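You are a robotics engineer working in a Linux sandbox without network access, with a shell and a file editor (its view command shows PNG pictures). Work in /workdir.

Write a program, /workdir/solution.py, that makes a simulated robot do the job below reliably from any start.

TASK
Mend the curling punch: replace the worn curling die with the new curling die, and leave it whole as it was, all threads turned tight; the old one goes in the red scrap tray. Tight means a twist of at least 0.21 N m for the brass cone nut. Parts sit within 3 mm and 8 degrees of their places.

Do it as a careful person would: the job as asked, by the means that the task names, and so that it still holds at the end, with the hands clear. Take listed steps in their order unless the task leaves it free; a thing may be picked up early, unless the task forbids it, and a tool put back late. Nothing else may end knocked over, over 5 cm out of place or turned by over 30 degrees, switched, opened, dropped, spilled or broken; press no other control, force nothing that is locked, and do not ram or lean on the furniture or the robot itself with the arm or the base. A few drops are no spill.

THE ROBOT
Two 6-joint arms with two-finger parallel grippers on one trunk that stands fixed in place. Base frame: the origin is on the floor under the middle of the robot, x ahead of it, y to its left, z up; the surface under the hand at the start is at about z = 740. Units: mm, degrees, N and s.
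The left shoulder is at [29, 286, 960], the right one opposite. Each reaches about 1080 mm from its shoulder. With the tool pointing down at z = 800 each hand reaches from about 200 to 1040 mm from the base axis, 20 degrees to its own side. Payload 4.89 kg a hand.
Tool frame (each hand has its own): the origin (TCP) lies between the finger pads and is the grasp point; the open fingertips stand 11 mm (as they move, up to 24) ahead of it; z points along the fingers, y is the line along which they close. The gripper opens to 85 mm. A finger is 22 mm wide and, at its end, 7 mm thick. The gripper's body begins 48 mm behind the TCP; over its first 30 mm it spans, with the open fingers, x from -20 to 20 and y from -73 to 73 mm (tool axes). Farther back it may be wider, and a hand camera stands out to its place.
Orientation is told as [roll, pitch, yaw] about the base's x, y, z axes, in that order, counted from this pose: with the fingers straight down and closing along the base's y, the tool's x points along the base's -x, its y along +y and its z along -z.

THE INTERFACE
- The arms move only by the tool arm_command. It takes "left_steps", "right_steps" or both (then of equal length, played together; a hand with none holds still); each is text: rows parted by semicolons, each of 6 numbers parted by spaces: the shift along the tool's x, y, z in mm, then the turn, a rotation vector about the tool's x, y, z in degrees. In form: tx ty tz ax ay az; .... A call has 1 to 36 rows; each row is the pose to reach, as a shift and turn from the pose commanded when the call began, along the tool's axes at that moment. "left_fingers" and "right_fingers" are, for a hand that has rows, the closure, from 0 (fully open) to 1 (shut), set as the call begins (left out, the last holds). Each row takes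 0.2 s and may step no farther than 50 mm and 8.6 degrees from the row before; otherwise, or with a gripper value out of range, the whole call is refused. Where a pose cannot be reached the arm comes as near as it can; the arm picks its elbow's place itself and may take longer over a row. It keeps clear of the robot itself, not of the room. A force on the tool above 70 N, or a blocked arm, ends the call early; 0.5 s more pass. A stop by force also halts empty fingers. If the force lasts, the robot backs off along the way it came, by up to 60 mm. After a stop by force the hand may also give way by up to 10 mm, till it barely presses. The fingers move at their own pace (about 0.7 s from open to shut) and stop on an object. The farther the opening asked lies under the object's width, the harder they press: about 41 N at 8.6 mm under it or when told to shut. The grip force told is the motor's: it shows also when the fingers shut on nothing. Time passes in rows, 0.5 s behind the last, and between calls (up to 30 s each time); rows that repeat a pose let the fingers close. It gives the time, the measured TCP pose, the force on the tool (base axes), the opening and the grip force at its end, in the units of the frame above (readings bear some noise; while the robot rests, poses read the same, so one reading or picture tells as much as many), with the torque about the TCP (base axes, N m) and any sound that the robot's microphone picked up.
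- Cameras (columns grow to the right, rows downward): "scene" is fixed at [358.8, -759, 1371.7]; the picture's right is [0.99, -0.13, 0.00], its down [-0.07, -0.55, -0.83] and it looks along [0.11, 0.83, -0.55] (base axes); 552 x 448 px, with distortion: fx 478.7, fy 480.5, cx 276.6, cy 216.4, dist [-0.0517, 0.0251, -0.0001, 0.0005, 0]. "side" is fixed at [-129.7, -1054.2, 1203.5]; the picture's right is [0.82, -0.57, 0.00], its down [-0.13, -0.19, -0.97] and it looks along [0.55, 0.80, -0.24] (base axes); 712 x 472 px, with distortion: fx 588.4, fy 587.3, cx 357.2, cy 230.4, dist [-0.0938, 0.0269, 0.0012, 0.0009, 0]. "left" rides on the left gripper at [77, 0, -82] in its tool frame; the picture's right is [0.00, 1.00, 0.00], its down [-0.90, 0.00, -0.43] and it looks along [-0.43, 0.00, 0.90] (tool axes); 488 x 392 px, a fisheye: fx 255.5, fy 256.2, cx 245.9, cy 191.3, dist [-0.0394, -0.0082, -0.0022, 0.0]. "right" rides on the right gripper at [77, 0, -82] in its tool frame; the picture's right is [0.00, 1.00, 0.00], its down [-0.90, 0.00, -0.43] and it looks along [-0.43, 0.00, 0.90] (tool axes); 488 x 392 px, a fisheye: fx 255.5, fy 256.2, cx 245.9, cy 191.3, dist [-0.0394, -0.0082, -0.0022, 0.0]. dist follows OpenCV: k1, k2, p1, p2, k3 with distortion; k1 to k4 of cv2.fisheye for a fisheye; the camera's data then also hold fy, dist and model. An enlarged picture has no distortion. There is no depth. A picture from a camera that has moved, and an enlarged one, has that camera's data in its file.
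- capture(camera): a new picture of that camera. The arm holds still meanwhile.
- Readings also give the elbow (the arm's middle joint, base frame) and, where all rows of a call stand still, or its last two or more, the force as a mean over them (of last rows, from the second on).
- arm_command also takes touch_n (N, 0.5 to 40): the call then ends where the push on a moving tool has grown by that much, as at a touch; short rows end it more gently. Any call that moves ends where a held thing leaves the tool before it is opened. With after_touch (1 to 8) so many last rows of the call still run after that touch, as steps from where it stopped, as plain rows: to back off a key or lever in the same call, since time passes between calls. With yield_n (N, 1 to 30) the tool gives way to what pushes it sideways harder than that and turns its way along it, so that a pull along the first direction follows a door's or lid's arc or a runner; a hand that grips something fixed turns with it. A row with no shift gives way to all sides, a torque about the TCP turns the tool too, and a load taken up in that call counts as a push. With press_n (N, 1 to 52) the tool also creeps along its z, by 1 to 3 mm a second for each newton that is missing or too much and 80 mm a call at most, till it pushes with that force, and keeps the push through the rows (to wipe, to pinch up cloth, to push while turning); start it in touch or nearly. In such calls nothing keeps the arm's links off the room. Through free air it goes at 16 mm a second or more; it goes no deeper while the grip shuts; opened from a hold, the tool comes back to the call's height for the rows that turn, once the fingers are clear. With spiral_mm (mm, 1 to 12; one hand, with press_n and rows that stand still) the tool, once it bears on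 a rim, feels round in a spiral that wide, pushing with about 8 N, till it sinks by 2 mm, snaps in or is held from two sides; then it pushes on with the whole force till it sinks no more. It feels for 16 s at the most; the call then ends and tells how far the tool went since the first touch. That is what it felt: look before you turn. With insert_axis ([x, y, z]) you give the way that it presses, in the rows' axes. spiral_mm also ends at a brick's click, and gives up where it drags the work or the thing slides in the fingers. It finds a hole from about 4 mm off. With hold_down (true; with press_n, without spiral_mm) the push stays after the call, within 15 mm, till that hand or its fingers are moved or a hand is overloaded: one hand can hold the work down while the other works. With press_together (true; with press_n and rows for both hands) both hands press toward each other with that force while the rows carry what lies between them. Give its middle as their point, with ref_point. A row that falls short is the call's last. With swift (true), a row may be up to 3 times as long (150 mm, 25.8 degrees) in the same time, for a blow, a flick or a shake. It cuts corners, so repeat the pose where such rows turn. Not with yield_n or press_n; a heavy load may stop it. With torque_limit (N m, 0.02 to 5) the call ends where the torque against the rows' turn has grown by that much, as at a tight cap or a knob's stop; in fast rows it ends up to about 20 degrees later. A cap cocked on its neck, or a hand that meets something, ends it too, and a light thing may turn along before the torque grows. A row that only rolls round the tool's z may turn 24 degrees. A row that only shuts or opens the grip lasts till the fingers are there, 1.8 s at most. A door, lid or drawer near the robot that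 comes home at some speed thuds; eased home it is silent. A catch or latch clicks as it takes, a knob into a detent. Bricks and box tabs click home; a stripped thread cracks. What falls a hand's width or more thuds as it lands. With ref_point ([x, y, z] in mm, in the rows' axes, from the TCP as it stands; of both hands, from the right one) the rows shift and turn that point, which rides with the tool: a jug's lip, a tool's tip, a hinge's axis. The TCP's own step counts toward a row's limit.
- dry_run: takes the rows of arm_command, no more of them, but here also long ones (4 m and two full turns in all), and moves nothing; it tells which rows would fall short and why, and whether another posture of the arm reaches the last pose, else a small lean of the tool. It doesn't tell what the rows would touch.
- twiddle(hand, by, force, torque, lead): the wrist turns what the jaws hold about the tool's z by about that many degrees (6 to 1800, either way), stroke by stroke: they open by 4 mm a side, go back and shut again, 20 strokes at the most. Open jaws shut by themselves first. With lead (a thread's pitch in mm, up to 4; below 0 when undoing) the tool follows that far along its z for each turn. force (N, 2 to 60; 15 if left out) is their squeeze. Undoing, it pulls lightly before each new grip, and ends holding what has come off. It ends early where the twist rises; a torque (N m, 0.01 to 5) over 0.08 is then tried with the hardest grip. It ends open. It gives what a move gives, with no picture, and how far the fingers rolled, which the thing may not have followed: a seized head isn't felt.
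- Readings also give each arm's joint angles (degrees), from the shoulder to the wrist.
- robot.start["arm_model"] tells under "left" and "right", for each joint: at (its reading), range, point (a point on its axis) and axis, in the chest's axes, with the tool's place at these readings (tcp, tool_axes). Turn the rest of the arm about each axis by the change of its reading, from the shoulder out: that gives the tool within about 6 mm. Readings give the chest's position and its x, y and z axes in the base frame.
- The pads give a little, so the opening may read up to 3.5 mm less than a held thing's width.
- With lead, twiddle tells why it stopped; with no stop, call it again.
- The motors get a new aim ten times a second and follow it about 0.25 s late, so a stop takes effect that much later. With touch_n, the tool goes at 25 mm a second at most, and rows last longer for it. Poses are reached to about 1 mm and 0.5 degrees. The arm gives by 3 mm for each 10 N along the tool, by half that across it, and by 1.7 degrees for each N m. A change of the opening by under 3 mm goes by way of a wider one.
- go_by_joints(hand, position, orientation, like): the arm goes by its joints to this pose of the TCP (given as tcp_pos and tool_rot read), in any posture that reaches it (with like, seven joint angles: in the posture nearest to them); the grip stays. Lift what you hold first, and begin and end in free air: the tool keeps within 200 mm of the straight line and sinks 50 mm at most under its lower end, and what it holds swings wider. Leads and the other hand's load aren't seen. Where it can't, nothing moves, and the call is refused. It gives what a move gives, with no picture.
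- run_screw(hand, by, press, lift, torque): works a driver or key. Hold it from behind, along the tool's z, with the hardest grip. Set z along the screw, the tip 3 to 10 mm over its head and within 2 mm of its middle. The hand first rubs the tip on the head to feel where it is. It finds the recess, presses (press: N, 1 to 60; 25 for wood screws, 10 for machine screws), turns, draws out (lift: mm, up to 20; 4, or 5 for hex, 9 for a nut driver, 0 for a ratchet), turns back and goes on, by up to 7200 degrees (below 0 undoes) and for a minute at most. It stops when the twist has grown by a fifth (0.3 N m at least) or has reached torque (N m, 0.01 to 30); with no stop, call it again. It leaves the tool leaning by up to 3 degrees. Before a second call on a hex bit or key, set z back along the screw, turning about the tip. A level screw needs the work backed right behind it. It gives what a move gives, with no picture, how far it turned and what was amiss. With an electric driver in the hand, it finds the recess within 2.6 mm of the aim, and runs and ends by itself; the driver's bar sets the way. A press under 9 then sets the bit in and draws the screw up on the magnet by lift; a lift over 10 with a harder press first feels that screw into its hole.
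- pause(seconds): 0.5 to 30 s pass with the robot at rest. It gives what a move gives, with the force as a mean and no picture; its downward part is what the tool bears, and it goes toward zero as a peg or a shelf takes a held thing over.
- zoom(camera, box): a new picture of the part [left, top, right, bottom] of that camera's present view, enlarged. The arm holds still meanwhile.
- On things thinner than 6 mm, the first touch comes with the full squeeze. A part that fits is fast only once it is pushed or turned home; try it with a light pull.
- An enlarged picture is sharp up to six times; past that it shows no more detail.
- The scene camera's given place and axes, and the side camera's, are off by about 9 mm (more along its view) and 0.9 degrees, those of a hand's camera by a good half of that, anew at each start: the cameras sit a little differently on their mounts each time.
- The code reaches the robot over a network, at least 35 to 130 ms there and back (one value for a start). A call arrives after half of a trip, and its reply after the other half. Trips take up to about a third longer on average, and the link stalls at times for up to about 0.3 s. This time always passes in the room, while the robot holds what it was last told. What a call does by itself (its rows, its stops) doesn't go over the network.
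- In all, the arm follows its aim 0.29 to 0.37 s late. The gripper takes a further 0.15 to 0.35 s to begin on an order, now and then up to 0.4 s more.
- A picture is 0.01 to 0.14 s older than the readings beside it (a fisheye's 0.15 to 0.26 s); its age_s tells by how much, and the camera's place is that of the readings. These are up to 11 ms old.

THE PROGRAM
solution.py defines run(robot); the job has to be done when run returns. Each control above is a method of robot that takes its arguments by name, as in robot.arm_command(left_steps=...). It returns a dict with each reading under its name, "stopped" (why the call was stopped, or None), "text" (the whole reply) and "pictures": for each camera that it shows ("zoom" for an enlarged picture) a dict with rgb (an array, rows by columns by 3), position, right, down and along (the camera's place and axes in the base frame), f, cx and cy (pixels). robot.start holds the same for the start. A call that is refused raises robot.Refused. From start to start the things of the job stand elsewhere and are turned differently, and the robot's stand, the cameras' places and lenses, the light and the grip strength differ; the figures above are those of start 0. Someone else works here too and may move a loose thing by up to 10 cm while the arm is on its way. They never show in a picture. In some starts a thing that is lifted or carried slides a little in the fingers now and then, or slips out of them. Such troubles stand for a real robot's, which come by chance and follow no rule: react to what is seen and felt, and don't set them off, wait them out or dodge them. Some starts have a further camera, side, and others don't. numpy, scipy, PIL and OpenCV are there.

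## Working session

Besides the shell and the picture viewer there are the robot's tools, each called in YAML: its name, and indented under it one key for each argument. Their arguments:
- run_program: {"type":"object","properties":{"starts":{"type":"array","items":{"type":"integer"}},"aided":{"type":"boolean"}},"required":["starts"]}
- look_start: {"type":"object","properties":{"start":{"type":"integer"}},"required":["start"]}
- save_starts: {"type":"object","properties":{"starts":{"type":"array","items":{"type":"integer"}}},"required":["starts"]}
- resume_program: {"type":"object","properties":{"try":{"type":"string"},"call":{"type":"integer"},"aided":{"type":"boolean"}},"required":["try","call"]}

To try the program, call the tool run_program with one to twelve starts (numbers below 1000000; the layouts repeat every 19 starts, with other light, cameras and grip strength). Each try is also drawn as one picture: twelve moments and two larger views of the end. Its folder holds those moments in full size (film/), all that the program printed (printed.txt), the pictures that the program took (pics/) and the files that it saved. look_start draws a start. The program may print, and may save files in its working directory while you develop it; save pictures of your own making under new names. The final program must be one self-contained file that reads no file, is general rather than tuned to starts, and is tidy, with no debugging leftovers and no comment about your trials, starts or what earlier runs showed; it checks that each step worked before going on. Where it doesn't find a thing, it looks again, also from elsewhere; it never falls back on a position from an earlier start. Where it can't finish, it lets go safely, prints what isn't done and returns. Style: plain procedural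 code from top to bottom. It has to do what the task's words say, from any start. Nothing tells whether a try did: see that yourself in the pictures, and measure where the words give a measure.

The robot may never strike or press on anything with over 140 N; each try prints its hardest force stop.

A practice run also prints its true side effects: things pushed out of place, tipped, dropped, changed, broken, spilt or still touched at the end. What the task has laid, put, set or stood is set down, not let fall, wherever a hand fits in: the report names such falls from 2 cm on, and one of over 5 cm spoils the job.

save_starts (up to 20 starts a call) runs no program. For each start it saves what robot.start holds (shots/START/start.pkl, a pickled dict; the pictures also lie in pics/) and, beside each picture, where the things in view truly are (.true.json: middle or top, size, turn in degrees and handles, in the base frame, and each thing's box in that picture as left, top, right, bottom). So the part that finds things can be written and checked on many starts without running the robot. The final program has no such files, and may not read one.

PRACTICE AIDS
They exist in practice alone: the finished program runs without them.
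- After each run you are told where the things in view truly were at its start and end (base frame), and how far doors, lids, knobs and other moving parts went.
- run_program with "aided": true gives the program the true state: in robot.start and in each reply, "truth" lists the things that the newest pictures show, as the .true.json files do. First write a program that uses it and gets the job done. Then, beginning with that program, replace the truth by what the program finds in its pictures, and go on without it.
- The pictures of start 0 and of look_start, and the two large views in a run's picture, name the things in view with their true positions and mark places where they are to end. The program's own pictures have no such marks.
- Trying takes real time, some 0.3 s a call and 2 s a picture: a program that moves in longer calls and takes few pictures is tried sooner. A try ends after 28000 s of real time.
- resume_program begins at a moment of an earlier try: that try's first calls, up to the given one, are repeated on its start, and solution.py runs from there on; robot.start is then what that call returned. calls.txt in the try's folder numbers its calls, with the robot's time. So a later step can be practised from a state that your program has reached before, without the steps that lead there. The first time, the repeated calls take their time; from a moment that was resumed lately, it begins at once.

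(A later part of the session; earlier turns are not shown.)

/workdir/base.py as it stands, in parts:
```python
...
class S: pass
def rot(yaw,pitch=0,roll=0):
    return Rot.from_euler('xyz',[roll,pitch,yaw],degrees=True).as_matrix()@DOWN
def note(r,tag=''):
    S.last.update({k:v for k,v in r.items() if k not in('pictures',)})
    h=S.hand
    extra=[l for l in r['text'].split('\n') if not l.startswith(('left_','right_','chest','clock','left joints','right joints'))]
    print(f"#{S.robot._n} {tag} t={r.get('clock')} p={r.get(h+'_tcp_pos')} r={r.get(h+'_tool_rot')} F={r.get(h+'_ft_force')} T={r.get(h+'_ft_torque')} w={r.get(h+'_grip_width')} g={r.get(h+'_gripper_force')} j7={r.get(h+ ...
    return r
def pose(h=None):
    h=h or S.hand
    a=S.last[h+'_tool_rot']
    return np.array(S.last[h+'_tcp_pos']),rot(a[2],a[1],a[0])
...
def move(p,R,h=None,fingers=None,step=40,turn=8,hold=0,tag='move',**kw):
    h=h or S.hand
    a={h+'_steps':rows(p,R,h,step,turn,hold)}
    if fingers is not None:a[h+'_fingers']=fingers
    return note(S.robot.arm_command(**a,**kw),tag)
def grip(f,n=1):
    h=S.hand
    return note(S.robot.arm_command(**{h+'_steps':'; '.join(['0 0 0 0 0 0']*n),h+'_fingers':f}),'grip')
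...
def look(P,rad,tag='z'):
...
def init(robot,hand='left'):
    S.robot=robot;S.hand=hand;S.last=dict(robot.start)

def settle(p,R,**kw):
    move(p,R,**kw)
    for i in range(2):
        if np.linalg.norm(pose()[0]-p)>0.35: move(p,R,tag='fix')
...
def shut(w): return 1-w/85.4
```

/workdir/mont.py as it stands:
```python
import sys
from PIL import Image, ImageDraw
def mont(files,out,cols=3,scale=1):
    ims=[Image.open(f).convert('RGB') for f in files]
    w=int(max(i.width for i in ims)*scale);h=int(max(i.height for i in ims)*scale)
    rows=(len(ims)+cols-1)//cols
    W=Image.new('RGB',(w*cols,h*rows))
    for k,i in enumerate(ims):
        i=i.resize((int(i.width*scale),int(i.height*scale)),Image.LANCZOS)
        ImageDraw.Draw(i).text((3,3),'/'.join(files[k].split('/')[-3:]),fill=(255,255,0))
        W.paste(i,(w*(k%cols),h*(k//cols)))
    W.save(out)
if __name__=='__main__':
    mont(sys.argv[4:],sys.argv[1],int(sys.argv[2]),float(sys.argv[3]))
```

run_program:
  starts: [7]
  aided: true

```text
start 7: the program ran to its end; ended at 323 s after 27 calls; force stops 0; side effects: none; picture: runs/004_start7/film.png
truly, at the start (base frame, mm): new curling die middle [331.0, 179.0, 748.0], turned -158.0 degrees; nylon pilot cone middle [385.0, 10.0, 835.0], turned -90.0 degrees; brass cone nut middle [385.0, 10.0, 861.0], turned -90.0 degrees; worn curling die middle [385.0, 10.0, 810.0], turned -90.0 degrees; red scrap tray top [352.0, -114.0, 744.0], turned -10.0 degrees; curling punch leaflet middle [625.0, 134.0, 873.0], turned -82.0 degrees; brass ejector middle [595.0, 395.0, 774.0], turned -90.0 degrees; brass ejector middle [537.0, 395.0, 774.0], turned -90.0 degrees; brass ejector middle [653.0, 395.0, 774.0], turned -90.0 degrees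; brass ejector middle [479.0, 395.0, 774.0], turned -90.0 degrees; brass ejector middle [711.0, 395.0, 774.0], turned -90.0 degrees; five-cup stack middle [600.0, -380.0, 773.0], turned -140.0 degrees; five-cup stack middle [705.0, -370.0, 773.0], turned -90.0 degrees; nylon cup mould middle [592.0, 478.0, 764.0], turned -90.0 degrees; blue clamp bell middle [695.0, 474.0, 765.0], turned -90.0 degrees; nylon cup mould middle [495.0, 478.0, 764.0], turned -90.0 degrees
truly, at the end (base frame, mm): new curling die middle [331.0, 179.0, 748.0], turned -158.0 degrees; nylon pilot cone middle [385.0, 10.0, 835.0], turned -90.0 degrees; brass cone nut middle [385.0, 10.0, 868.0], turned 103.0 degrees; worn curling die middle [385.0, 10.0, 810.0], turned -90.0 degrees; red scrap tray top [352.0, -114.0, 744.0], turned -10.0 degrees; red scrap tray middle [352.0, -114.0, 751.0], turned -10.0 degrees; curling punch leaflet middle [625.0, 134.0, 873.0], turned -82.0 degrees; five-cup stack middle [570.0, -475.0, 773.0], turned -70.0 degrees; five-cup stack middle [600.0, -380.0, 773.0], turned -140.0 degrees; five-cup stack middle [675.0, -465.0, 773.0], turned -15.0 degrees; five-cup stack middle [705.0, -370.0, 773.0], turned -90.0 degrees; brass ejector middle [479.0, 395.0, 774.0], turned -90.0 degrees; brass ejector middle [537.0, 395.0, 774.0], turned -90.0 degrees
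748.0], -158.0, 0), ('nylon pil', [385.0, 10.0, 835.0], -90.0, 0), ('brass con', [385.0, 10.0, 861.0], -90.0, 0), ('worn curl', [385.0, 10.0, 810.0], -90.0, 0)]
#11 twiddle t=81.6 p=[385.0, 9.9, 886.1] r=[-0.1, 0.3, 110.2] F=[0.1, 0.6, -1.0] T=[0.0, -0.02, 0.0] w=47.2 g=0.1 j7=146.9 stop=None ['fingers rolled: -830.0', 'strokes: 6']
# 13 zoom [('new curli', [331.0, 179.0, 748.0], -158.0, 0), ('nylon pil', [385.0, 10.0, 835.0], -90.0, 0), ('brass con', [385.0, 10.0, 864.0], 20.0, 0), ('worn curl', [385.0, 10.0, 810.0], -90.0, 0)]
#14 twiddle t=147.4 p=[385.0, 10.2, 889.3] r=[-0.2, -0.4, 109.9] F=[-0.3, 0.6, 0.1] T=[0.0, 0.0, 0.0] w=47.2 g=0.1 j7=146.8 stop=None ['fingers rolled: -720.0', 'strokes: 5']
# 16 zoom [('new curli', [331.0, 179.0, 748.0], -158.0, 0), ('nylon pil', [385.0, 10.0, 835.0], -90.0, 0), ('brass con', [385.0, 10.0, 866.0], 20.0, 0), ('worn curl', [385.0, 10.0, 810.0], -90.0, 0)]
#17 twiddle t=214.1 p=[384.9, 10.5, 892.1] r=[0.6, -0.7, 109.8] F=[0.1, -0.2, 0.1] T=[0.01, -0.03, -0.01] w=47.2 g=0.0 j7=146.4 stop=None ['fingers rolled: -720.0', 'strokes: 5']
# 19 zoom [('new curli', [331.0, 179.0, 748.0], -158.0, 0), ('nylon pil', [385.0, 10.0, 835.0], -90.0, 0), ('brass con', [385.0, 10.0, 868.0], 20.0, 0), ('worn curl', [385.0, 10.0, 810.0], -90.0, 0)]
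#20 twiddle t=287.5 p=[385.4, 9.4, 894.0] r=[0.7, 0.8, 6.7] F=[-0.3, -0.3, -0.2] T=[0.01, 0.03, -0.02] w=46.8 g=0.1 j7=43.5 stop=None ['fingers rolled: -437.0', 'strokes: 7']
# 22 zoom [('new curli', [331.0, 179.0, 748.0], -158.0, 0), ('nylon pil', [385.0, 10.0, 835.0], -90.0, 0), ('brass con', [385.0, 10.0, 868.0], -9.0, 0), ('worn curl', [385.0, 10.0, 810.0], -90.0, 0)]
#23 twiddle t=321.1 p=[385.5, 9.9, 895.5] r=[0.3, 0.8, -12.2] F=[0.9, 0.4, 0.4] T=[-0.02, -0.01, -0.01] w=45.6 g=0.0 j7=24.5 stop=it turns too hard, or the strokes slip, at about 0.53 N m ['fingers rolled: -137.0', 'strokes: 4', 'stopped: it turns too hard, or the strokes slip, at about 0.53 N m']
# 25 zoom [('new curli', [331.0, 179.0, 748.0], -158.0, 0), ('nylon pil', [385.0, 10.0, 835.0], -90.0, 0), ('brass con', [385.0, 10.0, 868.0], 103.0, 0), ('worn curl', [385.0, 10.0, 810.0], -90.0, 0)]
#26 move t=323.1 p=[385.4, 8.8, 925.4] r=[0.3, 0.8, -12.2] F=[-0.1, 0.7, -0.3] T=[0.02, 0.01, -0.04] w=45.6 g=0.1 j7=24.6 stop=None []
# 28 zoom [('new curli', [331.0, 179.0, 748.0], -158.0, 0), ('nylon pil', [385.0, 10.0, 835.0], -90.0, 0), ('brass con', [385.0, 10.0, 868.0], 103.0, 0), ('worn curl', [385.0, 10.0, 810.0], -90.0, 0)]
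```

```bash
cd /workdir; head -9 runs/004_start7/printed.txt | cut -c1-200; python3 mont.py pics/m.png 4 0.85 $(ls runs/004_start7/pics/*zoom*.png | tail -9)
```

```text
#2 move t=2.1 p=[588.8, 257.4, 1064.9] r=[0.0, 0.0, 0.0] F=[1.1, 1.4, 0.7] T=[0.0, 0.0, 0.0] w=85.3 g=0.0 j7=3.0 stop=None []
#3 move t=4.7 p=[383.6, 10.0, 1058.6] r=[0.1, -0.1, 0.0] F=[1.1, -0.4, -0.6] T=[-0.02, 0.01, -0.02] w=85.3 g=0.1 j7=36.9 stop=None []
#4 move t=6.2 p=[386.3, 8.8, 920.5] r=[0.1, 0.0, 0.0] F=[-0.2, 0.2, 0.9] T=[-0.02, -0.02, -0.02] w=46.4 g=0.1 j7=36.8 stop=None []
#5 fix t=7.1 p=[384.9, 10.5, 919.6] r=[0.0, 0.0, 0.0] F=[-0.8, 0.7, 0.2] T=[-0.03, -0.02, -0.02] w=46.4 g=0.0 j7=36.8 stop=None []
#6 fix t=8.0 p=[384.8, 10.2, 920.6] r=[0.0, 0.0, 0.0] F=[0.7, -0.1, -0.2] T=[0.0, -0.02, 0.04] w=46.4 g=0.1 j7=36.8 stop=None []
#7 move t=8.9 p=[384.4, 9.3, 881.4] r=[0.1, 0.0, 0.0] F=[0.5, -0.3, -0.3] T=[-0.01, -0.01, 0.0] w=46.4 g=0.0 j7=36.9 stop=None []
#8 fix t=9.8 p=[385.0, 10.1, 881.2] r=[0.0, 0.0, 0.0] F=[0.3, 1.1, 0.8] T=[-0.02, 0.0, 0.01] w=46.4 g=0.1 j7=36.8 stop=None []
# 10 zoom [('new curli', [331.0, 179.0, 748.0], -158.0, 0), ('nylon pil', [385.0, 10.0, 835.0], -90.0, 0), ('brass con', [385.0, 10.0, 861.0], -90.0, 0), ('worn curl', [385.0, 10.0, 810.0], -90.0, 0)]
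#11 twiddle t=81.6 p=[385.0, 9.9, 886.1] r=[-0.1, 0.3, 110.2] F=[0.1, 0.6, -1.0] T=[0.0, -0.02, 0.0] w=47.2 g=0.1 j7=146.9 stop=None ['fingers rolled: -830.0', 'strokes: 6']
```

View /workdir/pics/m.png

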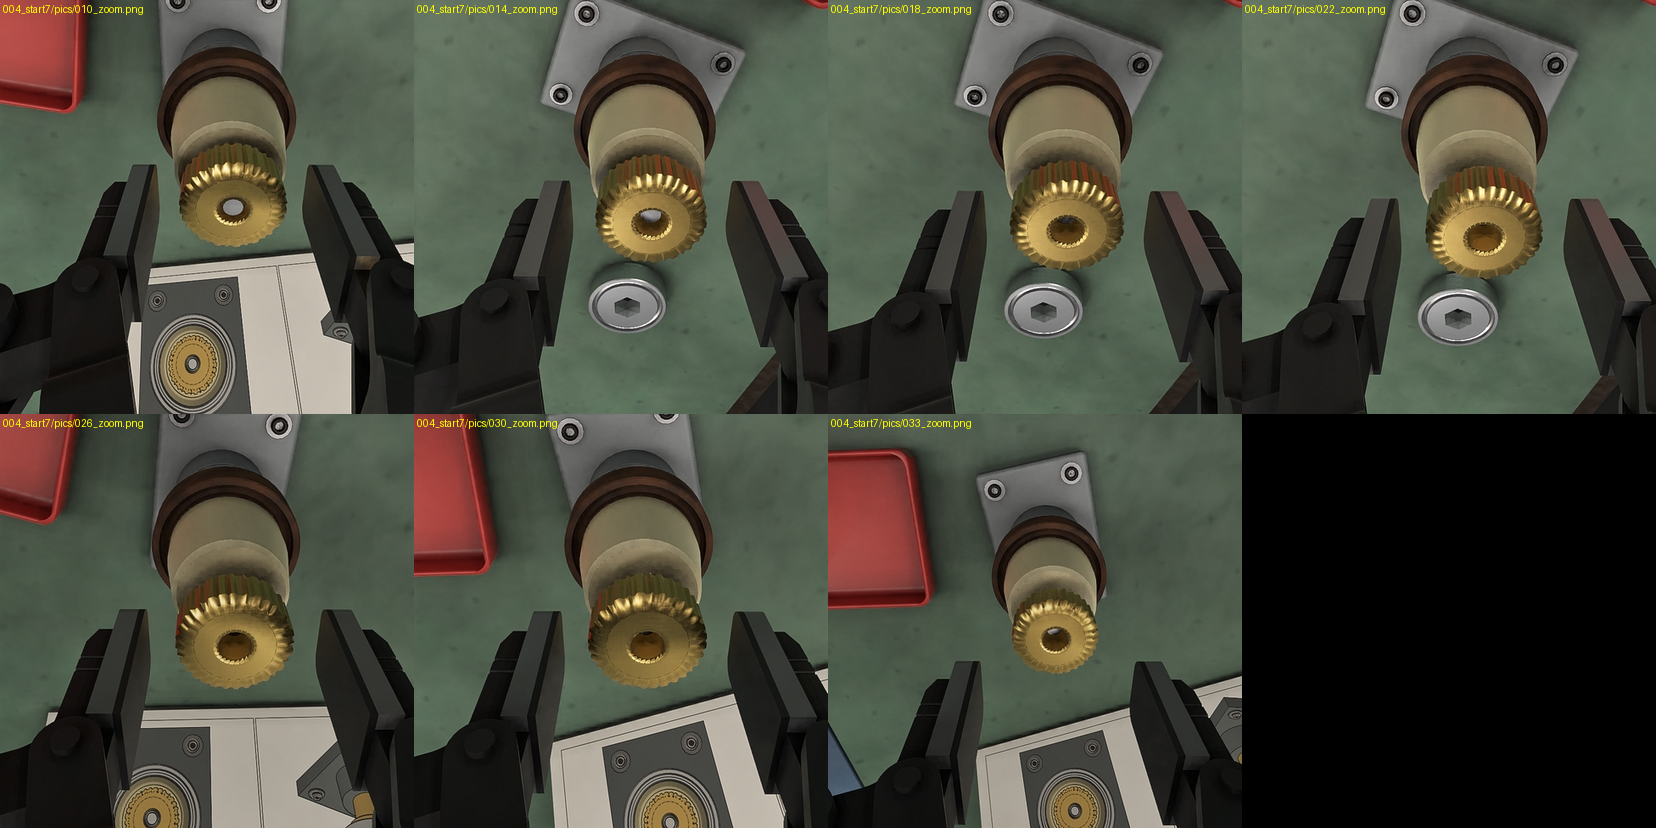

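```bash
cd /workdir; cat >> base.py <<'E'
def spin(deg,dz,n=None,tag='spin',hold=2,**kw):
    n=n or int(np.ceil(abs(deg)/20))
    L=[(0,0,-dz*(i+1)/n,0,0,-deg*(i+1)/n) for i in range(n)]
    L+=[L[-1]]*hold
    return note(S.robot.arm_command(**{S.hand+'_steps':'; '.join(' '.join('%.3f'%x for x in l) for l in L)},**kw),tag)
def tr():
    r=S.robot.capture(camera=S.hand);print('   ',[(t['name'][:9],t.get('centre'),t['yaw'],t.get('tilt')) for t in r.get('truth',[]) if 'cone' in t['name'] or 'die' in t['name']])
E
cat base.py > solution.py; cat >> solution.py <<'E'
def run(robot):
    init(robot)
    P=np.array([385,10,861.])
    spin(-180,0)
    z=881
    for i in range(11):
        settle([385,10,z],rot(-180+0),fingers=shut(42)) if 0 else None
        p,R=pose(); settle([385,10,z],rot(S.last['left_tool_rot'][2]))
        grip(1)
        if i==0:
            for k in range(4): spin(5,0)
            spin(280,0.8)
        else: spin(300,0.83)
        z+=0.83
        p,R=pose()
        r=move(p+[0,0,2.5],R,hold=3,tag='pull')
        tr()
        if abs(r['left_ft_force'][2])<2: break
        spin(0,-2.5,n=1)
        grip(shut(42))
        spin(-300,0,hold=0)
    p,R=pose()
    move(p+[0,0,30],R,step=5)
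    look(P,60)
E
sed -i 's/spin(-180,0)/spin(-180,0)/' solution.py; cat runs/004_start7/calls.txt | head -12
```

```text
1 2.1 s arm_command
2 4.7 s arm_command
3 6.2 s arm_command
4 7.1 s arm_command
5 8.0 s arm_command
6 8.9 s arm_command
7 9.8 s arm_command
8 9.9 s capture
9 9.9 s zoom
10 81.6 s twiddle
11 81.7 s capture
12 81.7 s zoom
```

resume_program:
  try: "004_start7"
  call: 7
  aided: true

```text
start 7: the program ran to its end; ended at 144 s after 81 calls; force stops 0; side effects: curl nut is still touched; picture: runs/005_start7/film.png
truly, at the start (base frame, mm): new curling die middle [331.0, 179.0, 748.0], turned -158.0 degrees; nylon pilot cone middle [385.0, 10.0, 835.0], turned -90.0 degrees; brass cone nut middle [385.0, 10.0, 861.0], turned -90.0 degrees; worn curling die middle [385.0, 10.0, 810.0], turned -90.0 degrees; red scrap tray top [352.0, -114.0, 744.0], turned -10.0 degrees; curling punch leaflet middle [625.0, 134.0, 873.0], turned -82.0 degrees; brass ejector middle [595.0, 395.0, 774.0], turned -90.0 degrees; brass ejector middle [537.0, 395.0, 774.0], turned -90.0 degrees; brass ejector middle [653.0, 395.0, 774.0], turned -90.0 degrees; brass ejector middle [479.0, 395.0, 774.0], turned -90.0 degrees; brass ejector middle [711.0, 395.0, 774.0], turned -90.0 degrees; five-cup stack middle [600.0, -380.0, 773.0], turned -140.0 degrees; five-cup stack middle [705.0, -370.0, 773.0], turned -90.0 degrees; nylon cup mould middle [592.0, 478.0, 764.0], turned -90.0 degrees; blue clamp bell middle [695.0, 474.0, 765.0], turned -90.0 degrees; nylon cup mould middle [495.0, 478.0, 764.0], turned -90.0 degrees
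truly, at the end (base frame, mm): new curling die middle [331.0, 179.0, 748.0], turned -158.0 degrees; nylon pilot cone middle [385.0, 10.0, 835.0], turned -90.0 degrees; brass cone nut middle [385.0, 10.0, 901.0], turned 150.0 degrees; worn curling die middle [385.0, 10.0, 810.0], turned -90.0 degrees; red scrap tray top [352.0, -114.0, 744.0], turned -10.0 degrees; red scrap tray middle [352.0, -114.0, 751.0], turned -10.0 degrees; curling punch leaflet middle [625.0, 134.0, 873.0], turned -82.0 degrees; five-cup stack middle [570.0, -475.0, 773.0], turned -70.0 degrees; five-cup stack middle [600.0, -380.0, 773.0], turned -140.0 degrees; five-cup stack middle [675.0, -465.0, 773.0], turned -15.0 degrees; five-cup stack middle [705.0, -370.0, 773.0], turned -90.0 degrees; brass ejector middle [479.0, 395.0, 774.0], turned -90.0 degrees; brass ejector middle [537.0, 395.0, 774.0], turned -90.0 degrees
10.2, 885.8] r=[0.1, 0.0, 179.8] F=[0.2, -1.8, 0.0] T=[-0.01, -0.02, 0.05] w=41.5 g=0.1 j7=-143.5 stop=None []
#66 grip t=119.5 p=[385.6, 10.2, 885.8] r=[-0.2, -0.3, 179.8] F=[0.7, -0.2, -0.2] T=[-0.01, 0.01, -0.03] w=30.5 g=34.5 j7=-143.5 stop=None []
#67 spin t=123.6 p=[385.4, 9.6, 886.8] r=[0.1, -0.2, 119.9] F=[-0.3, 0.4, 0.4] T=[-0.01, -0.01, 0.02] w=30.5 g=35.5 j7=156.7 stop=None []
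#68 pull t=125.1 p=[385.4, 9.6, 886.8] r=[0.1, -0.2, 119.9] F=[-1.7, -3.0, -4.6] T=[-0.01, -0.08, 0.06] w=30.5 g=34.9 j7=156.6 stop=None []
    [('new curli', [331.0, 179.0, 748.0], -158.0, 0), ('nylon pil', [385.0, 10.0, 835.0], -90.0, 0), ('brass con', [385.0, 10.0, 868.0], -150.0, 0), ('worn curl', [385.0, 10.0, 810.0], -90.0, 0)]
#70 spin t=126.7 p=[385.4, 9.6, 886.8] r=[0.1, -0.2, 119.9] F=[1.5, -0.3, -0.2] T=[-0.01, 0.01, 0.0] w=30.5 g=34.9 j7=156.7 stop=None []
#71 grip t=128.0 p=[384.6, 10.3, 887.1] r=[0.1, -0.2, 119.9] F=[0.0, 0.4, 1.0] T=[-0.01, 0.0, 0.03] w=42.0 g=0.2 j7=156.6 stop=None []
#72 spin t=131.7 p=[385.3, 9.6, 886.8] r=[-0.1, 0.2, 179.7] F=[0.2, 0.0, -0.5] T=[0.02, -0.01, 0.01] w=42.0 g=0.0 j7=-143.4 stop=None []
#73 move t=132.6 p=[385.1, 9.4, 886.5] r=[-0.2, -0.4, 179.6] F=[0.2, -0.1, -0.2] T=[0.04, -0.01, -0.02] w=42.0 g=0.1 j7=-143.6 stop=None []
#74 fix t=133.5 p=[385.3, 10.8, 886.6] r=[0.2, -0.1, -179.9] F=[0.1, -1.0, 0.0] T=[0.01, -0.01, 0.0] w=42.0 g=0.1 j7=-143.3 stop=None []
#75 fix t=134.4 p=[384.6, 10.0, 887.6] r=[-0.1, 0.3, 179.6] F=[-0.2, 0.0, -0.2] T=[0.02, 0.02, -0.04] w=42.0 g=0.1 j7=-143.5 stop=None []
#76 grip t=136.6 p=[384.6, 9.8, 887.7] r=[-0.1, 0.2, 179.6] F=[-0.3, -0.5, 0.5] T=[-0.03, -0.01, 0.04] w=31.0 g=35.0 j7=-143.5 stop=None []
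#77 spin t=140.7 p=[384.9, 9.7, 888.0] r=[-0.4, -0.1, 119.8] F=[-1.5, 2.1, 1.2] T=[0.07, 0.03, 0.01] w=31.0 g=35.2 j7=156.8 stop=None []
#78 pull t=142.2 p=[384.9, 9.7, 889.3] r=[-0.4, -0.1, 119.8] F=[-1.0, 1.0, -0.8] T=[-0.01, 0.04, 0.0] w=31.0 g=34.7 j7=156.8 stop=None []
    [('new curli', [331.0, 179.0, 748.0], -158.0, 0), ('nylon pil', [385.0, 10.0, 835.0], -90.0, 0), ('brass con', [385.0, 10.0, 870.0], 150.0, 1), ('worn curl', [385.0, 10.0, 810.0], -90.0, 0)]
#80 move t=144.3 p=[385.1, 9.8, 920.5] r=[-0.5, 0.1, 119.6] F=[0.0, -0.1, -1.5] T=[0.0, -0.01, -0.01] w=31.0 g=35.2 j7=156.6 stop=None []
# 82 zoom [('new curli', [331.0, 179.0, 748.0], -158.0, 0), ('nylon pil', [385.0, 10.0, 835.0], -90.0, 0), ('brass con', [385.0, 10.0, 901.0], 150.0, 0), ('worn curl', [385.0, 10.0, 810.0], -90.0, 0)]
```

```bash
cd /workdir; cat runs/005*/printed.txt | grep -v -e fix -e ' move ' | cut -c1-190 | sed 's/stop=None \[\]//' | head -90
```

```text
#2 spin t=12.7 p=[386.2, 11.2, 881.1] r=[0.1, -0.2, -180.0] F=[0.6, -0.1, -0.8] T=[0.0, 0.01, 0.0] w=46.3 g=0.0 j7=-143.5 
#4 grip t=15.6 p=[384.8, 10.0, 881.3] r=[0.3, 0.0, -179.9] F=[0.2, -0.9, 0.8] T=[0.15, -0.06, -0.03] w=30.6 g=34.8 j7=-143.3 
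#5 spin t=16.9 p=[384.8, 10.0, 881.4] r=[0.3, 0.0, -175.1] F=[-0.1, 0.1, 0.7] T=[0.04, -0.07, -0.13] w=30.6 g=34.8 j7=-138.4 
#6 spin t=18.2 p=[384.8, 9.9, 881.4] r=[0.3, 0.0, -170.0] F=[0.6, -0.6, 0.1] T=[0.03, -0.02, -0.12] w=30.6 g=34.9 j7=-133.3 
#7 spin t=19.5 p=[384.8, 9.9, 881.4] r=[0.3, 0.0, -165.2] F=[1.4, -1.2, -0.6] T=[-0.03, 0.01, -0.05] w=30.6 g=34.9 j7=-128.5 
#8 spin t=20.8 p=[384.8, 9.9, 881.4] r=[0.4, 0.0, -159.9] F=[-0.2, -0.3, 0.2] T=[-0.09, 0.01, 0.05] w=30.6 g=34.5 j7=-123.2 
#9 spin t=24.7 p=[384.8, 10.2, 882.4] r=[-0.1, 0.1, 120.2] F=[4.9, -0.6, 0.2] T=[0.01, 0.08, -0.02] w=30.6 g=34.9 j7=157.0 
#10 pull t=26.2 p=[384.8, 10.2, 882.4] r=[-0.1, 0.0, 120.0] F=[1.0, -0.3, -6.0] T=[-0.04, -0.02, 0.04] w=30.6 g=35.2 j7=156.7 
    [('new curli', [331.0, 179.0, 748.0], -158.0, 0), ('nylon pil', [385.0, 10.0, 835.0], -90.0, 0), ('brass con', [385.0, 10.0, 862.0], -150.0, 0), ('worn curl', [385.0, 10.0, 810.0], -90.0
#12 spin t=27.6 p=[384.8, 10.2, 882.4] r=[-0.1, 0.0, 119.9] F=[-0.3, 0.8, 0.2] T=[-0.02, 0.01, 0.02] w=30.6 g=34.4 j7=156.7 
#13 grip t=28.9 p=[384.8, 10.2, 882.5] r=[-0.1, 0.0, 119.9] F=[0.1, -0.3, -0.1] T=[-0.02, 0.0, 0.0] w=42.2 g=0.2 j7=156.7 
#14 spin t=32.6 p=[384.6, 9.7, 882.3] r=[0.2, -0.1, 180.0] F=[0.0, -0.4, -0.4] T=[0.0, 0.0, 0.01] w=42.2 g=0.1 j7=-143.3 
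#18 grip t=37.2 p=[386.1, 10.1, 882.2] r=[0.0, -0.1, -180.0] F=[-0.2, 2.7, -0.5] T=[0.08, -0.01, 0.02] w=30.8 g=34.7 j7=-143.4 
#19 spin t=41.4 p=[385.4, 9.4, 883.4] r=[0.0, 0.2, 120.2] F=[-1.8, -2.5, -0.4] T=[0.05, -0.02, -0.05] w=30.8 g=35.2 j7=157.0 
#20 pull t=42.9 p=[385.4, 9.5, 883.4] r=[0.0, 0.3, 120.2] F=[-0.5, -5.8, -5.8] T=[-0.01, -0.08, -0.05] w=30.8 g=34.6 j7=157.0 
    [('new curli', [331.0, 179.0, 748.0], -158.0, 0), ('nylon pil', [385.0, 10.0, 835.0], -90.0, 0), ('brass con', [385.0, 10.0, 863.0], 150.0, 0), ('worn curl', [385.0, 10.0, 810.0], -90.0,
#22 spin t=44.2 p=[385.3, 9.5, 883.4] r=[-0.1, 0.3, 120.2] F=[1.7, -3.0, 1.8] T=[-0.01, -0.05, 0.0] w=30.8 g=34.1 j7=157.0 
#23 grip t=45.5 p=[384.8, 10.1, 882.4] r=[-0.1, 0.3, 120.0] F=[0.3, -0.4, 0.4] T=[0.0, -0.02, -0.01] w=41.5 g=0.0 j7=156.8 
#24 spin t=49.2 p=[385.9, 9.1, 882.5] r=[0.2, 0.1, 179.9] F=[-0.4, 0.0, 0.1] T=[-0.02, -0.05, 0.01] w=41.5 g=0.0 j7=-143.4 
#26 grip t=52.1 p=[385.2, 10.0, 882.5] r=[0.0, -0.1, -180.0] F=[0.3, -0.4, -0.5] T=[-0.03, -0.06, -0.04] w=30.8 g=34.5 j7=-143.3 
#27 spin t=56.2 p=[385.0, 9.8, 883.5] r=[0.0, 0.0, 120.4] F=[1.9, -2.6, -0.3] T=[-0.04, -0.02, -0.04] w=30.8 g=34.6 j7=157.2 
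#28 pull t=57.7 p=[385.0, 9.8, 883.5] r=[0.0, 0.0, 120.5] F=[2.9, -3.0, -4.8] T=[-0.09, -0.02, -0.03] w=30.8 g=34.3 j7=157.2 
    [('new curli', [331.0, 179.0, 748.0], -158.0, 0), ('nylon pil', [385.0, 10.0, 835.0], -90.0, 0), ('brass con', [385.0, 10.0, 864.0], 91.0, 0), ('worn curl', [385.0, 10.0, 810.0], -90.0, 
#30 spin t=59.0 p=[385.0, 9.9, 883.5] r=[0.0, 0.0, 120.5] F=[1.4, -2.7, 1.7] T=[-0.06, 0.04, -0.01] w=30.8 g=34.6 j7=157.2 
#31 grip t=60.3 p=[384.2, 10.6, 882.8] r=[0.1, 0.0, 120.0] F=[0.3, 0.9, 0.3] T=[0.0, 0.02, 0.0] w=41.4 g=0.1 j7=156.7 
#32 spin t=64.0 p=[383.9, 11.2, 883.5] r=[-0.3, -0.1, -180.0] F=[0.3, -0.2, -0.2] T=[-0.05, 0.0, 0.01] w=41.4 g=0.1 j7=-143.2 
#36 grip t=68.7 p=[384.9, 10.2, 883.7] r=[-0.1, -0.3, -179.9] F=[-0.3, 2.6, -0.3] T=[0.1, -0.01, 0.01] w=30.7 g=35.1 j7=-143.2 
#37 spin t=72.8 p=[384.9, 10.5, 884.3] r=[0.1, 0.0, 120.3] F=[-1.0, -0.5, 2.5] T=[0.02, -0.02, -0.02] w=30.7 g=34.4 j7=157.0 
#38 pull t=74.3 p=[384.9, 10.5, 884.4] r=[0.2, -0.1, 120.2] F=[-1.4, 1.6, -4.9] T=[0.05, -0.05, 0.01] w=30.7 g=34.4 j7=156.9 
    [('new curli', [331.0, 179.0, 748.0], -158.0, 0), ('nylon pil', [385.0, 10.0, 835.0], -90.0, 0), ('brass con', [385.0, 10.0, 865.0], 30.0, 0), ('worn curl', [385.0, 10.0, 810.0], -90.0, 
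#40 spin t=75.7 p=[384.9, 10.5, 884.3] r=[0.1, -0.1, 120.2] F=[-3.7, 4.3, 3.9] T=[0.06, -0.03, 0.02] w=30.7 g=34.8 j7=156.9 
#41 grip t=77.7 p=[384.9, 10.5, 884.4] r=[0.1, -0.1, 120.2] F=[-0.3, -0.1, -0.5] T=[0.0, 0.02, 0.03] w=41.9 g=0.0 j7=157.0 
#42 spin t=81.3 p=[385.3, 9.4, 883.3] r=[0.0, -0.4, 180.0] F=[-1.0, -0.7, 0.3] T=[0.0, 0.01, -0.01] w=41.9 g=0.0 j7=-143.4 
#46 grip t=85.7 p=[384.8, 10.3, 884.5] r=[0.4, -0.1, 179.6] F=[-0.7, -0.5, 0.3] T=[0.02, -0.01, 0.0] w=30.7 g=34.4 j7=-143.8 
#47 spin t=89.8 p=[384.7, 10.5, 885.6] r=[0.1, 0.0, 120.0] F=[-1.9, 2.8, 1.1] T=[0.02, 0.0, -0.02] w=30.7 g=34.7 j7=156.7 
#48 pull t=91.3 p=[384.7, 10.5, 885.6] r=[0.2, 0.0, 119.9] F=[-2.3, 2.6, -5.4] T=[-0.01, 0.0, 0.01] w=30.7 g=35.0 j7=156.6 
    [('new curli', [331.0, 179.0, 748.0], -158.0, 0), ('nylon pil', [385.0, 10.0, 835.0], -90.0, 0), ('brass con', [385.0, 10.0, 866.0], -29.0, 0), ('worn curl', [385.0, 10.0, 810.0], -90.0,
#50 spin t=92.7 p=[384.7, 10.5, 885.6] r=[0.2, -0.1, 119.9] F=[-1.9, 2.9, -0.1] T=[-0.01, 0.11, 0.01] w=30.7 g=34.5 j7=156.6 
#51 grip t=94.2 p=[385.6, 9.4, 885.6] r=[0.2, -0.1, 119.9] F=[0.9, -0.6, -0.4] T=[0.04, 0.0, -0.01] w=41.7 g=0.0 j7=156.6 
#52 spin t=97.9 p=[385.4, 10.3, 885.4] r=[0.3, -0.2, 179.6] F=[-0.7, 0.5, -0.4] T=[0.02, 0.03, 0.03] w=41.7 g=0.0 j7=-143.9 
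#56 grip t=102.1 p=[384.9, 10.1, 885.3] r=[-0.1, -0.5, 179.6] F=[0.0, 1.9, 0.7] T=[0.07, 0.0, -0.02] w=30.8 g=34.4 j7=-143.7 
#57 spin t=106.2 p=[384.9, 10.2, 886.4] r=[0.2, -0.2, 120.1] F=[-1.5, 2.4, 1.4] T=[0.04, -0.04, -0.03] w=30.8 g=35.0 j7=156.8 
#58 pull t=107.7 p=[384.8, 10.1, 886.4] r=[0.1, -0.1, 120.1] F=[2.8, 1.1, -4.7] T=[-0.02, -0.04, 0.04] w=30.8 g=35.0 j7=156.8 
    [('new curli', [331.0, 179.0, 748.0], -158.0, 0), ('nylon pil', [385.0, 10.0, 835.0], -90.0, 0), ('brass con', [385.0, 10.0, 867.0], -90.0, 0), ('worn curl', [385.0, 10.0, 810.0], -90.0,
#60 spin t=109.0 p=[384.9, 10.2, 886.4] r=[0.2, -0.1, 119.9] F=[0.6, 0.2, 1.7] T=[0.01, -0.02, 0.05] w=30.8 g=35.0 j7=156.6 
#61 grip t=111.0 p=[385.0, 10.3, 885.4] r=[0.2, -0.1, 119.9] F=[0.3, -0.7, 0.7] T=[0.02, 0.0, -0.01] w=41.5 g=0.1 j7=156.5 
#62 spin t=114.8 p=[384.1, 9.6, 885.8] r=[-0.2, -0.3, 179.8] F=[0.3, 0.9, 0.6] T=[0.0, 0.0, -0.02] w=41.5 g=0.0 j7=-143.3 
#66 grip t=119.5 p=[385.6, 10.2, 885.8] r=[-0.2, -0.3, 179.8] F=[0.7, -0.2, -0.2] T=[-0.01, 0.01, -0.03] w=30.5 g=34.5 j7=-143.5 
#67 spin t=123.6 p=[385.4, 9.6, 886.8] r=[0.1, -0.2, 119.9] F=[-0.3, 0.4, 0.4] T=[-0.01, -0.01, 0.02] w=30.5 g=35.5 j7=156.7 
#68 pull t=125.1 p=[385.4, 9.6, 886.8] r=[0.1, -0.2, 119.9] F=[-1.7, -3.0, -4.6] T=[-0.01, -0.08, 0.06] w=30.5 g=34.9 j7=156.6 
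    [('new curli', [331.0, 179.0, 748.0], -158.0, 0), ('nylon pil', [385.0, 10.0, 835.0], -90.0, 0), ('brass con', [385.0, 10.0, 868.0], -150.0, 0), ('worn curl', [385.0, 10.0, 810.0], -90.0
#70 spin t=126.7 p=[385.4, 9.6, 886.8] r=[0.1, -0.2, 119.9] F=[1.5, -0.3, -0.2] T=[-0.01, 0.01, 0.0] w=30.5 g=34.9 j7=156.7 
#71 grip t=128.0 p=[384.6, 10.3, 887.1] r=[0.1, -0.2, 119.9] F=[0.0, 0.4, 1.0] T=[-0.01, 0.0, 0.03] w=42.0 g=0.2 j7=156.6 
#72 spin t=131.7 p=[385.3, 9.6, 886.8] r=[-0.1, 0.2, 179.7] F=[0.2, 0.0, -0.5] T=[0.02, -0.01, 0.01] w=42.0 g=0.0 j7=-143.4 
#76 grip t=136.6 p=[384.6, 9.8, 887.7] r=[-0.1, 0.2, 179.6] F=[-0.3, -0.5, 0.5] T=[-0.03, -0.01, 0.04] w=31.0 g=35.0 j7=-143.5 
#77 spin t=140.7 p=[384.9, 9.7, 888.0] r=[-0.4, -0.1, 119.8] F=[-1.5, 2.1, 1.2] T=[0.07, 0.03, 0.01] w=31.0 g=35.2 j7=156.8 
#78 pull t=142.2 p=[384.9, 9.7, 889.3] r=[-0.4, -0.1, 119.8] F=[-1.0, 1.0, -0.8] T=[-0.01, 0.04, 0.0] w=31.0 g=34.7 j7=156.8 
    [('new curli', [331.0, 179.0, 748.0], -158.0, 0), ('nylon pil', [385.0, 10.0, 835.0], -90.0, 0), ('brass con', [385.0, 10.0, 870.0], 150.0, 1), ('worn curl', [385.0, 10.0, 810.0], -90.0,
# 82 zoom [('new curli', [331.0, 179.0, 748.0], -158.0, 0), ('nylon pil', [385.0, 10.0, 835.0], -90.0, 0), ('brass con', [385.0, 10.0, 901.0], 150.0, 0), ('worn curl', [385.0, 10.0, 810.0], 
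```

```bash
cd /workdir; cat base.py > solution.py; cat >> solution.py <<'E'
def down(z,touch=4):
    p,R=pose()
    return move([p[0],p[1],z],R,step=2,touch_n=touch,tag='down')
def run(robot):
    init(robot)
    P=np.array([385,10,861.])
    move([385,10,940],rot(0))
    look(np.array([385,10,920.]),35,'nuthand')
    move([400,110,940],rot(0))
    move([400,110,778],rot(0))
    down(760)
    grip(shut(50))
    move([400,110,840],rot(0))
    look(np.array([400,110,755.]),40,'nut')
    move([400,110,930],rot(0),fingers=shut(62))
    move([385,10,930],rot(0))
    look(np.array([385,10,850.]),40,'cone')
    settle([385,10,845],rot(0))
    grip(1)
    look(np.array([385,10,840.]),40,'conehand')
    move([385,10,910],rot(0),step=5,touch_n=15)
    look(np.array([385,10,900.]),40,'conehand')
    move([300,60,910],rot(0))
    move([300,60,777],rot(0))
    down(760)
    grip(shut(62))
    move([300,60,850],rot(0))
    look(np.array([300,60,760.]),40,'conetable')
    move([300,60,930],rot(0),fingers=shut(76))
    move([385,10,930],rot(0))
    look(np.array([385,10,830.]),50,'worn')
    settle([385,10,824],rot(0))
    grip(1)
    look(np.array([385,10,818.]),50,'wornhand')
    move([385,10,900],rot(0),step=5,touch_n=15)
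    look(np.array([385,10,890.]),45,'wornhand')
    move([352,-114,900],rot(35))
    look(np.array([352,-114,744.]),90,'tray')
    move([352,-114,776],rot(35))
    down(760)
    grip(shut(68))
    move([352,-114,930],rot(0))
    look(np.array([352,-114,744.]),70,'tray')
    move([385,10,930],rot(0),fingers=0)
    look(np.array([385,10,830.]),45,'spindle')
    look(np.array([385,10,812.]),20,'spindle')
    move([331,179,930],rot(0))
    move([331,179,830],rot(0))
    look(np.array([331,179,756.]),35,'new')
E
```

```text
(no output)
```

resume_program:
  try: "005_start7"
  call: 81
  aided: true

```text
start 7: the program crashed; ended at 138 s after 6 calls; force stops 0; side effects: none; picture: runs/006_start7/film.png
truly, at the start (base frame, mm): new curling die middle [331.0, 179.0, 748.0], turned -158.0 degrees; nylon pilot cone middle [385.0, 10.0, 835.0], turned -90.0 degrees; brass cone nut middle [385.0, 10.0, 861.0], turned -90.0 degrees; worn curling die middle [385.0, 10.0, 810.0], turned -90.0 degrees; red scrap tray top [352.0, -114.0, 744.0], turned -10.0 degrees; curling punch leaflet middle [625.0, 134.0, 873.0], turned -82.0 degrees; brass ejector middle [595.0, 395.0, 774.0], turned -90.0 degrees; brass ejector middle [537.0, 395.0, 774.0], turned -90.0 degrees; brass ejector middle [653.0, 395.0, 774.0], turned -90.0 degrees; brass ejector middle [479.0, 395.0, 774.0], turned -90.0 degrees; brass ejector middle [711.0, 395.0, 774.0], turned -90.0 degrees; five-cup stack middle [600.0, -380.0, 773.0], turned -140.0 degrees; five-cup stack middle [705.0, -370.0, 773.0], turned -90.0 degrees; nylon cup mould middle [592.0, 478.0, 764.0], turned -90.0 degrees; blue clamp bell middle [695.0, 474.0, 765.0], turned -90.0 degrees; nylon cup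 mould middle [495.0, 478.0, 764.0], turned -90.0 degrees
truly, at the end (base frame, mm): new curling die middle [331.0, 179.0, 748.0], turned -158.0 degrees; nylon pilot cone middle [385.0, 10.0, 835.0], turned -90.0 degrees; brass cone nut middle [385.0, 10.0, 868.0], turned -151.0 degrees; worn curling die middle [385.0, 10.0, 810.0], turned -90.0 degrees; red scrap tray top [352.0, -114.0, 744.0], turned -10.0 degrees; red scrap tray middle [352.0, -114.0, 751.0], turned -10.0 degrees; curling punch leaflet middle [625.0, 134.0, 873.0], turned -82.0 degrees; five-cup stack middle [570.0, -475.0, 773.0], turned -70.0 degrees; five-cup stack middle [600.0, -380.0, 773.0], turned -140.0 degrees; five-cup stack middle [675.0, -465.0, 773.0], turned -15.0 degrees; brass ejector middle [479.0, 395.0, 774.0], turned -90.0 degrees; five-cup stack middle [705.0, -370.0, 773.0], turned -90.0 degrees; brass ejector middle [537.0, 395.0, 774.0], turned -90.0 degrees
#2 move t=135.8 p=[384.1, 8.9, 896.4] r=[-0.3, 0.3, 147.6] F=[0.6, -0.1, -0.8] T=[-0.01, 0.0, 0.01] w=41.9 g=0.0 j7=-175.3 stop=None ['left hand out of reach, approached as far as the arm can: row 5 (row 5: joint 6 at its end (1 is at the shoulder); short by 2.0 mm and 7.0 degrees)']
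# 4 zoom [('new curli', [331.0, 179.0, 748.0], -158.0, 0), ('nylon pil', [385.0, 10.0, 835.0], -90.0, 0), ('brass con', [385.0, 10.0, 868.0], -151.0, 0), ('worn curl', [385.0, 10.0, 810.0], -90.0, 0)]
#5 move t=136.9 p=[383.3, 8.2, 896.5] r=[-0.3, 0.3, 147.7] F=[-0.3, 0.5, -0.1] T=[-0.01, -0.01, -0.01] w=41.9 g=0.1 j7=-175.2 stop=None ['left hand out of reach, approached as far as the arm can: row 1 (row 1: joint 6 at its end (1 is at the shoulder); short by 6.0 mm and 8.0 degrees)']
#6 move t=137.8 p=[383.3, 8.3, 896.4] r=[-0.7, 0.4, 147.3] F=[-0.4, 0.1, 0.8] T=[0.0, 0.0, -0.03] w=41.9 g=0.1 j7=-175.4 stop=None ['left hand out of reach, approached as far as the arm can: row 1 (row 1: joint 6 at its end (1 is at the shoulder); short by 9.0 mm and 8.0 degrees)']
Traceback (most recent call last):
  File "solution.py", line 77, in run
    down(760)
    ~~~~^^^^^
  File "solution.py", line 69, in down
    return move([p[0],p[1],z],R,step=2,touch_n=touch,tag='down')
  File "solution.py", line 28, in move
    return note(S.robot.arm_command(**a,**kw),tag)
                ~~~~~~~~~~~~~~~~~~~^^^^^^^^^^
Refused: the rows must be a list of 1 to 36 entries
```

```bash
cd /workdir; cat runs/006*/printed.txt | grep -v -e fix  | sed 's/stop=None \[\]//; s/(.new curli[^)]*)//' | cut -c1-170 | head -40;  python3 mont.py pics/m.png 4 0.95 $(ls runs/006_start7/pics/*zoom*.png | tail -14)
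```

```text
#2 move t=135.8 p=[384.1, 8.9, 896.4] r=[-0.3, 0.3, 147.6] F=[0.6, -0.1, -0.8] T=[-0.01, 0.0, 0.01] w=41.9 g=0.0 j7=-175.3 stop=None ['left hand out of reach, approached 
# 4 zoom [, ('nylon pil', [385.0, 10.0, 835.0], -90.0, 0), ('brass con', [385.0, 10.0, 868.0], -151.0, 0), ('worn curl', [385.0, 10.0, 810.0], -90.0, 0)]
#5 move t=136.9 p=[383.3, 8.2, 896.5] r=[-0.3, 0.3, 147.7] F=[-0.3, 0.5, -0.1] T=[-0.01, -0.01, -0.01] w=41.9 g=0.1 j7=-175.2 stop=None ['left hand out of reach, approach
#6 move t=137.8 p=[383.3, 8.3, 896.4] r=[-0.7, 0.4, 147.3] F=[-0.4, 0.1, 0.8] T=[0.0, 0.0, -0.03] w=41.9 g=0.1 j7=-175.4 stop=None ['left hand out of reach, approached as
Traceback (most recent call last):
  File "solution.py", line 77, in run
    down(760)
    ~~~~^^^^^
  File "solution.py", line 69, in down
    return move([p[0],p[1],z],R,step=2,touch_n=touch,tag='down')
  File "solution.py", line 28, in move
    return note(S.robot.arm_command(**a,**kw),tag)
                ~~~~~~~~~~~~~~~~~~~^^^^^^^^^^
Refused: the rows must be a list of 1 to 36 entries
```

View /workdir/pics/m.png

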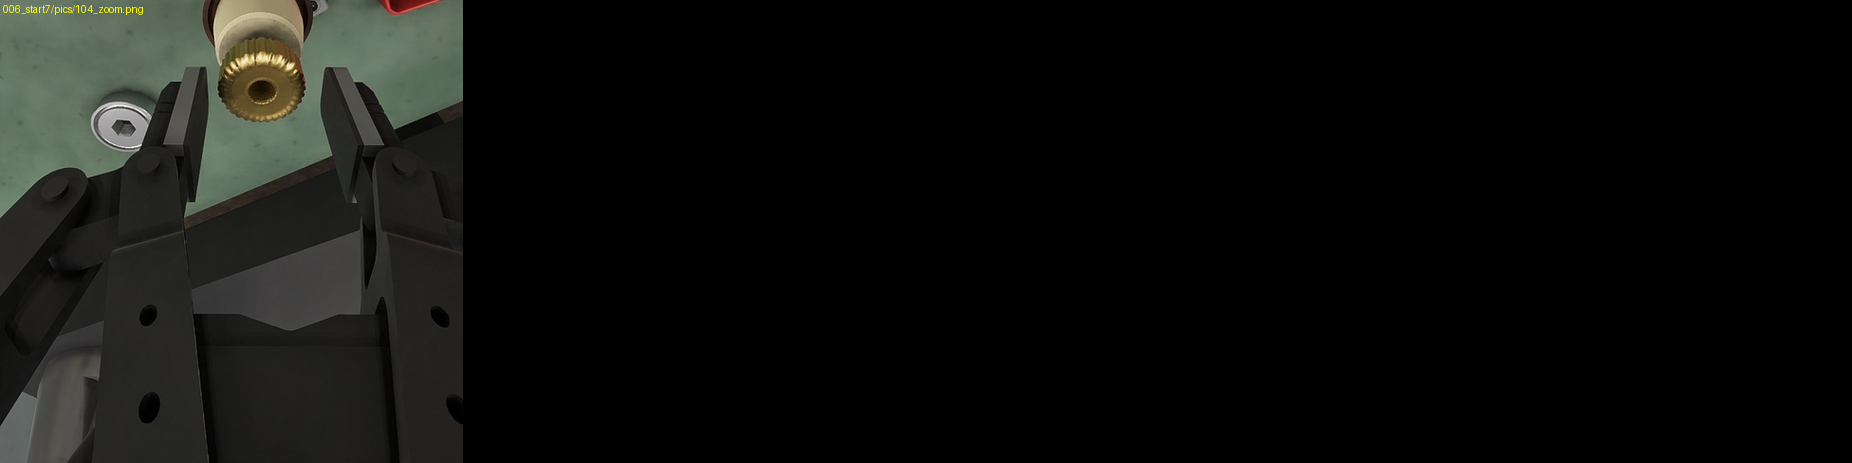

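```bash
cd /workdir; tail -3 runs/005_start7/calls.txt
```

```text
86 144.3 s arm_command
87 144.4 s capture
88 144.5 s zoom
```

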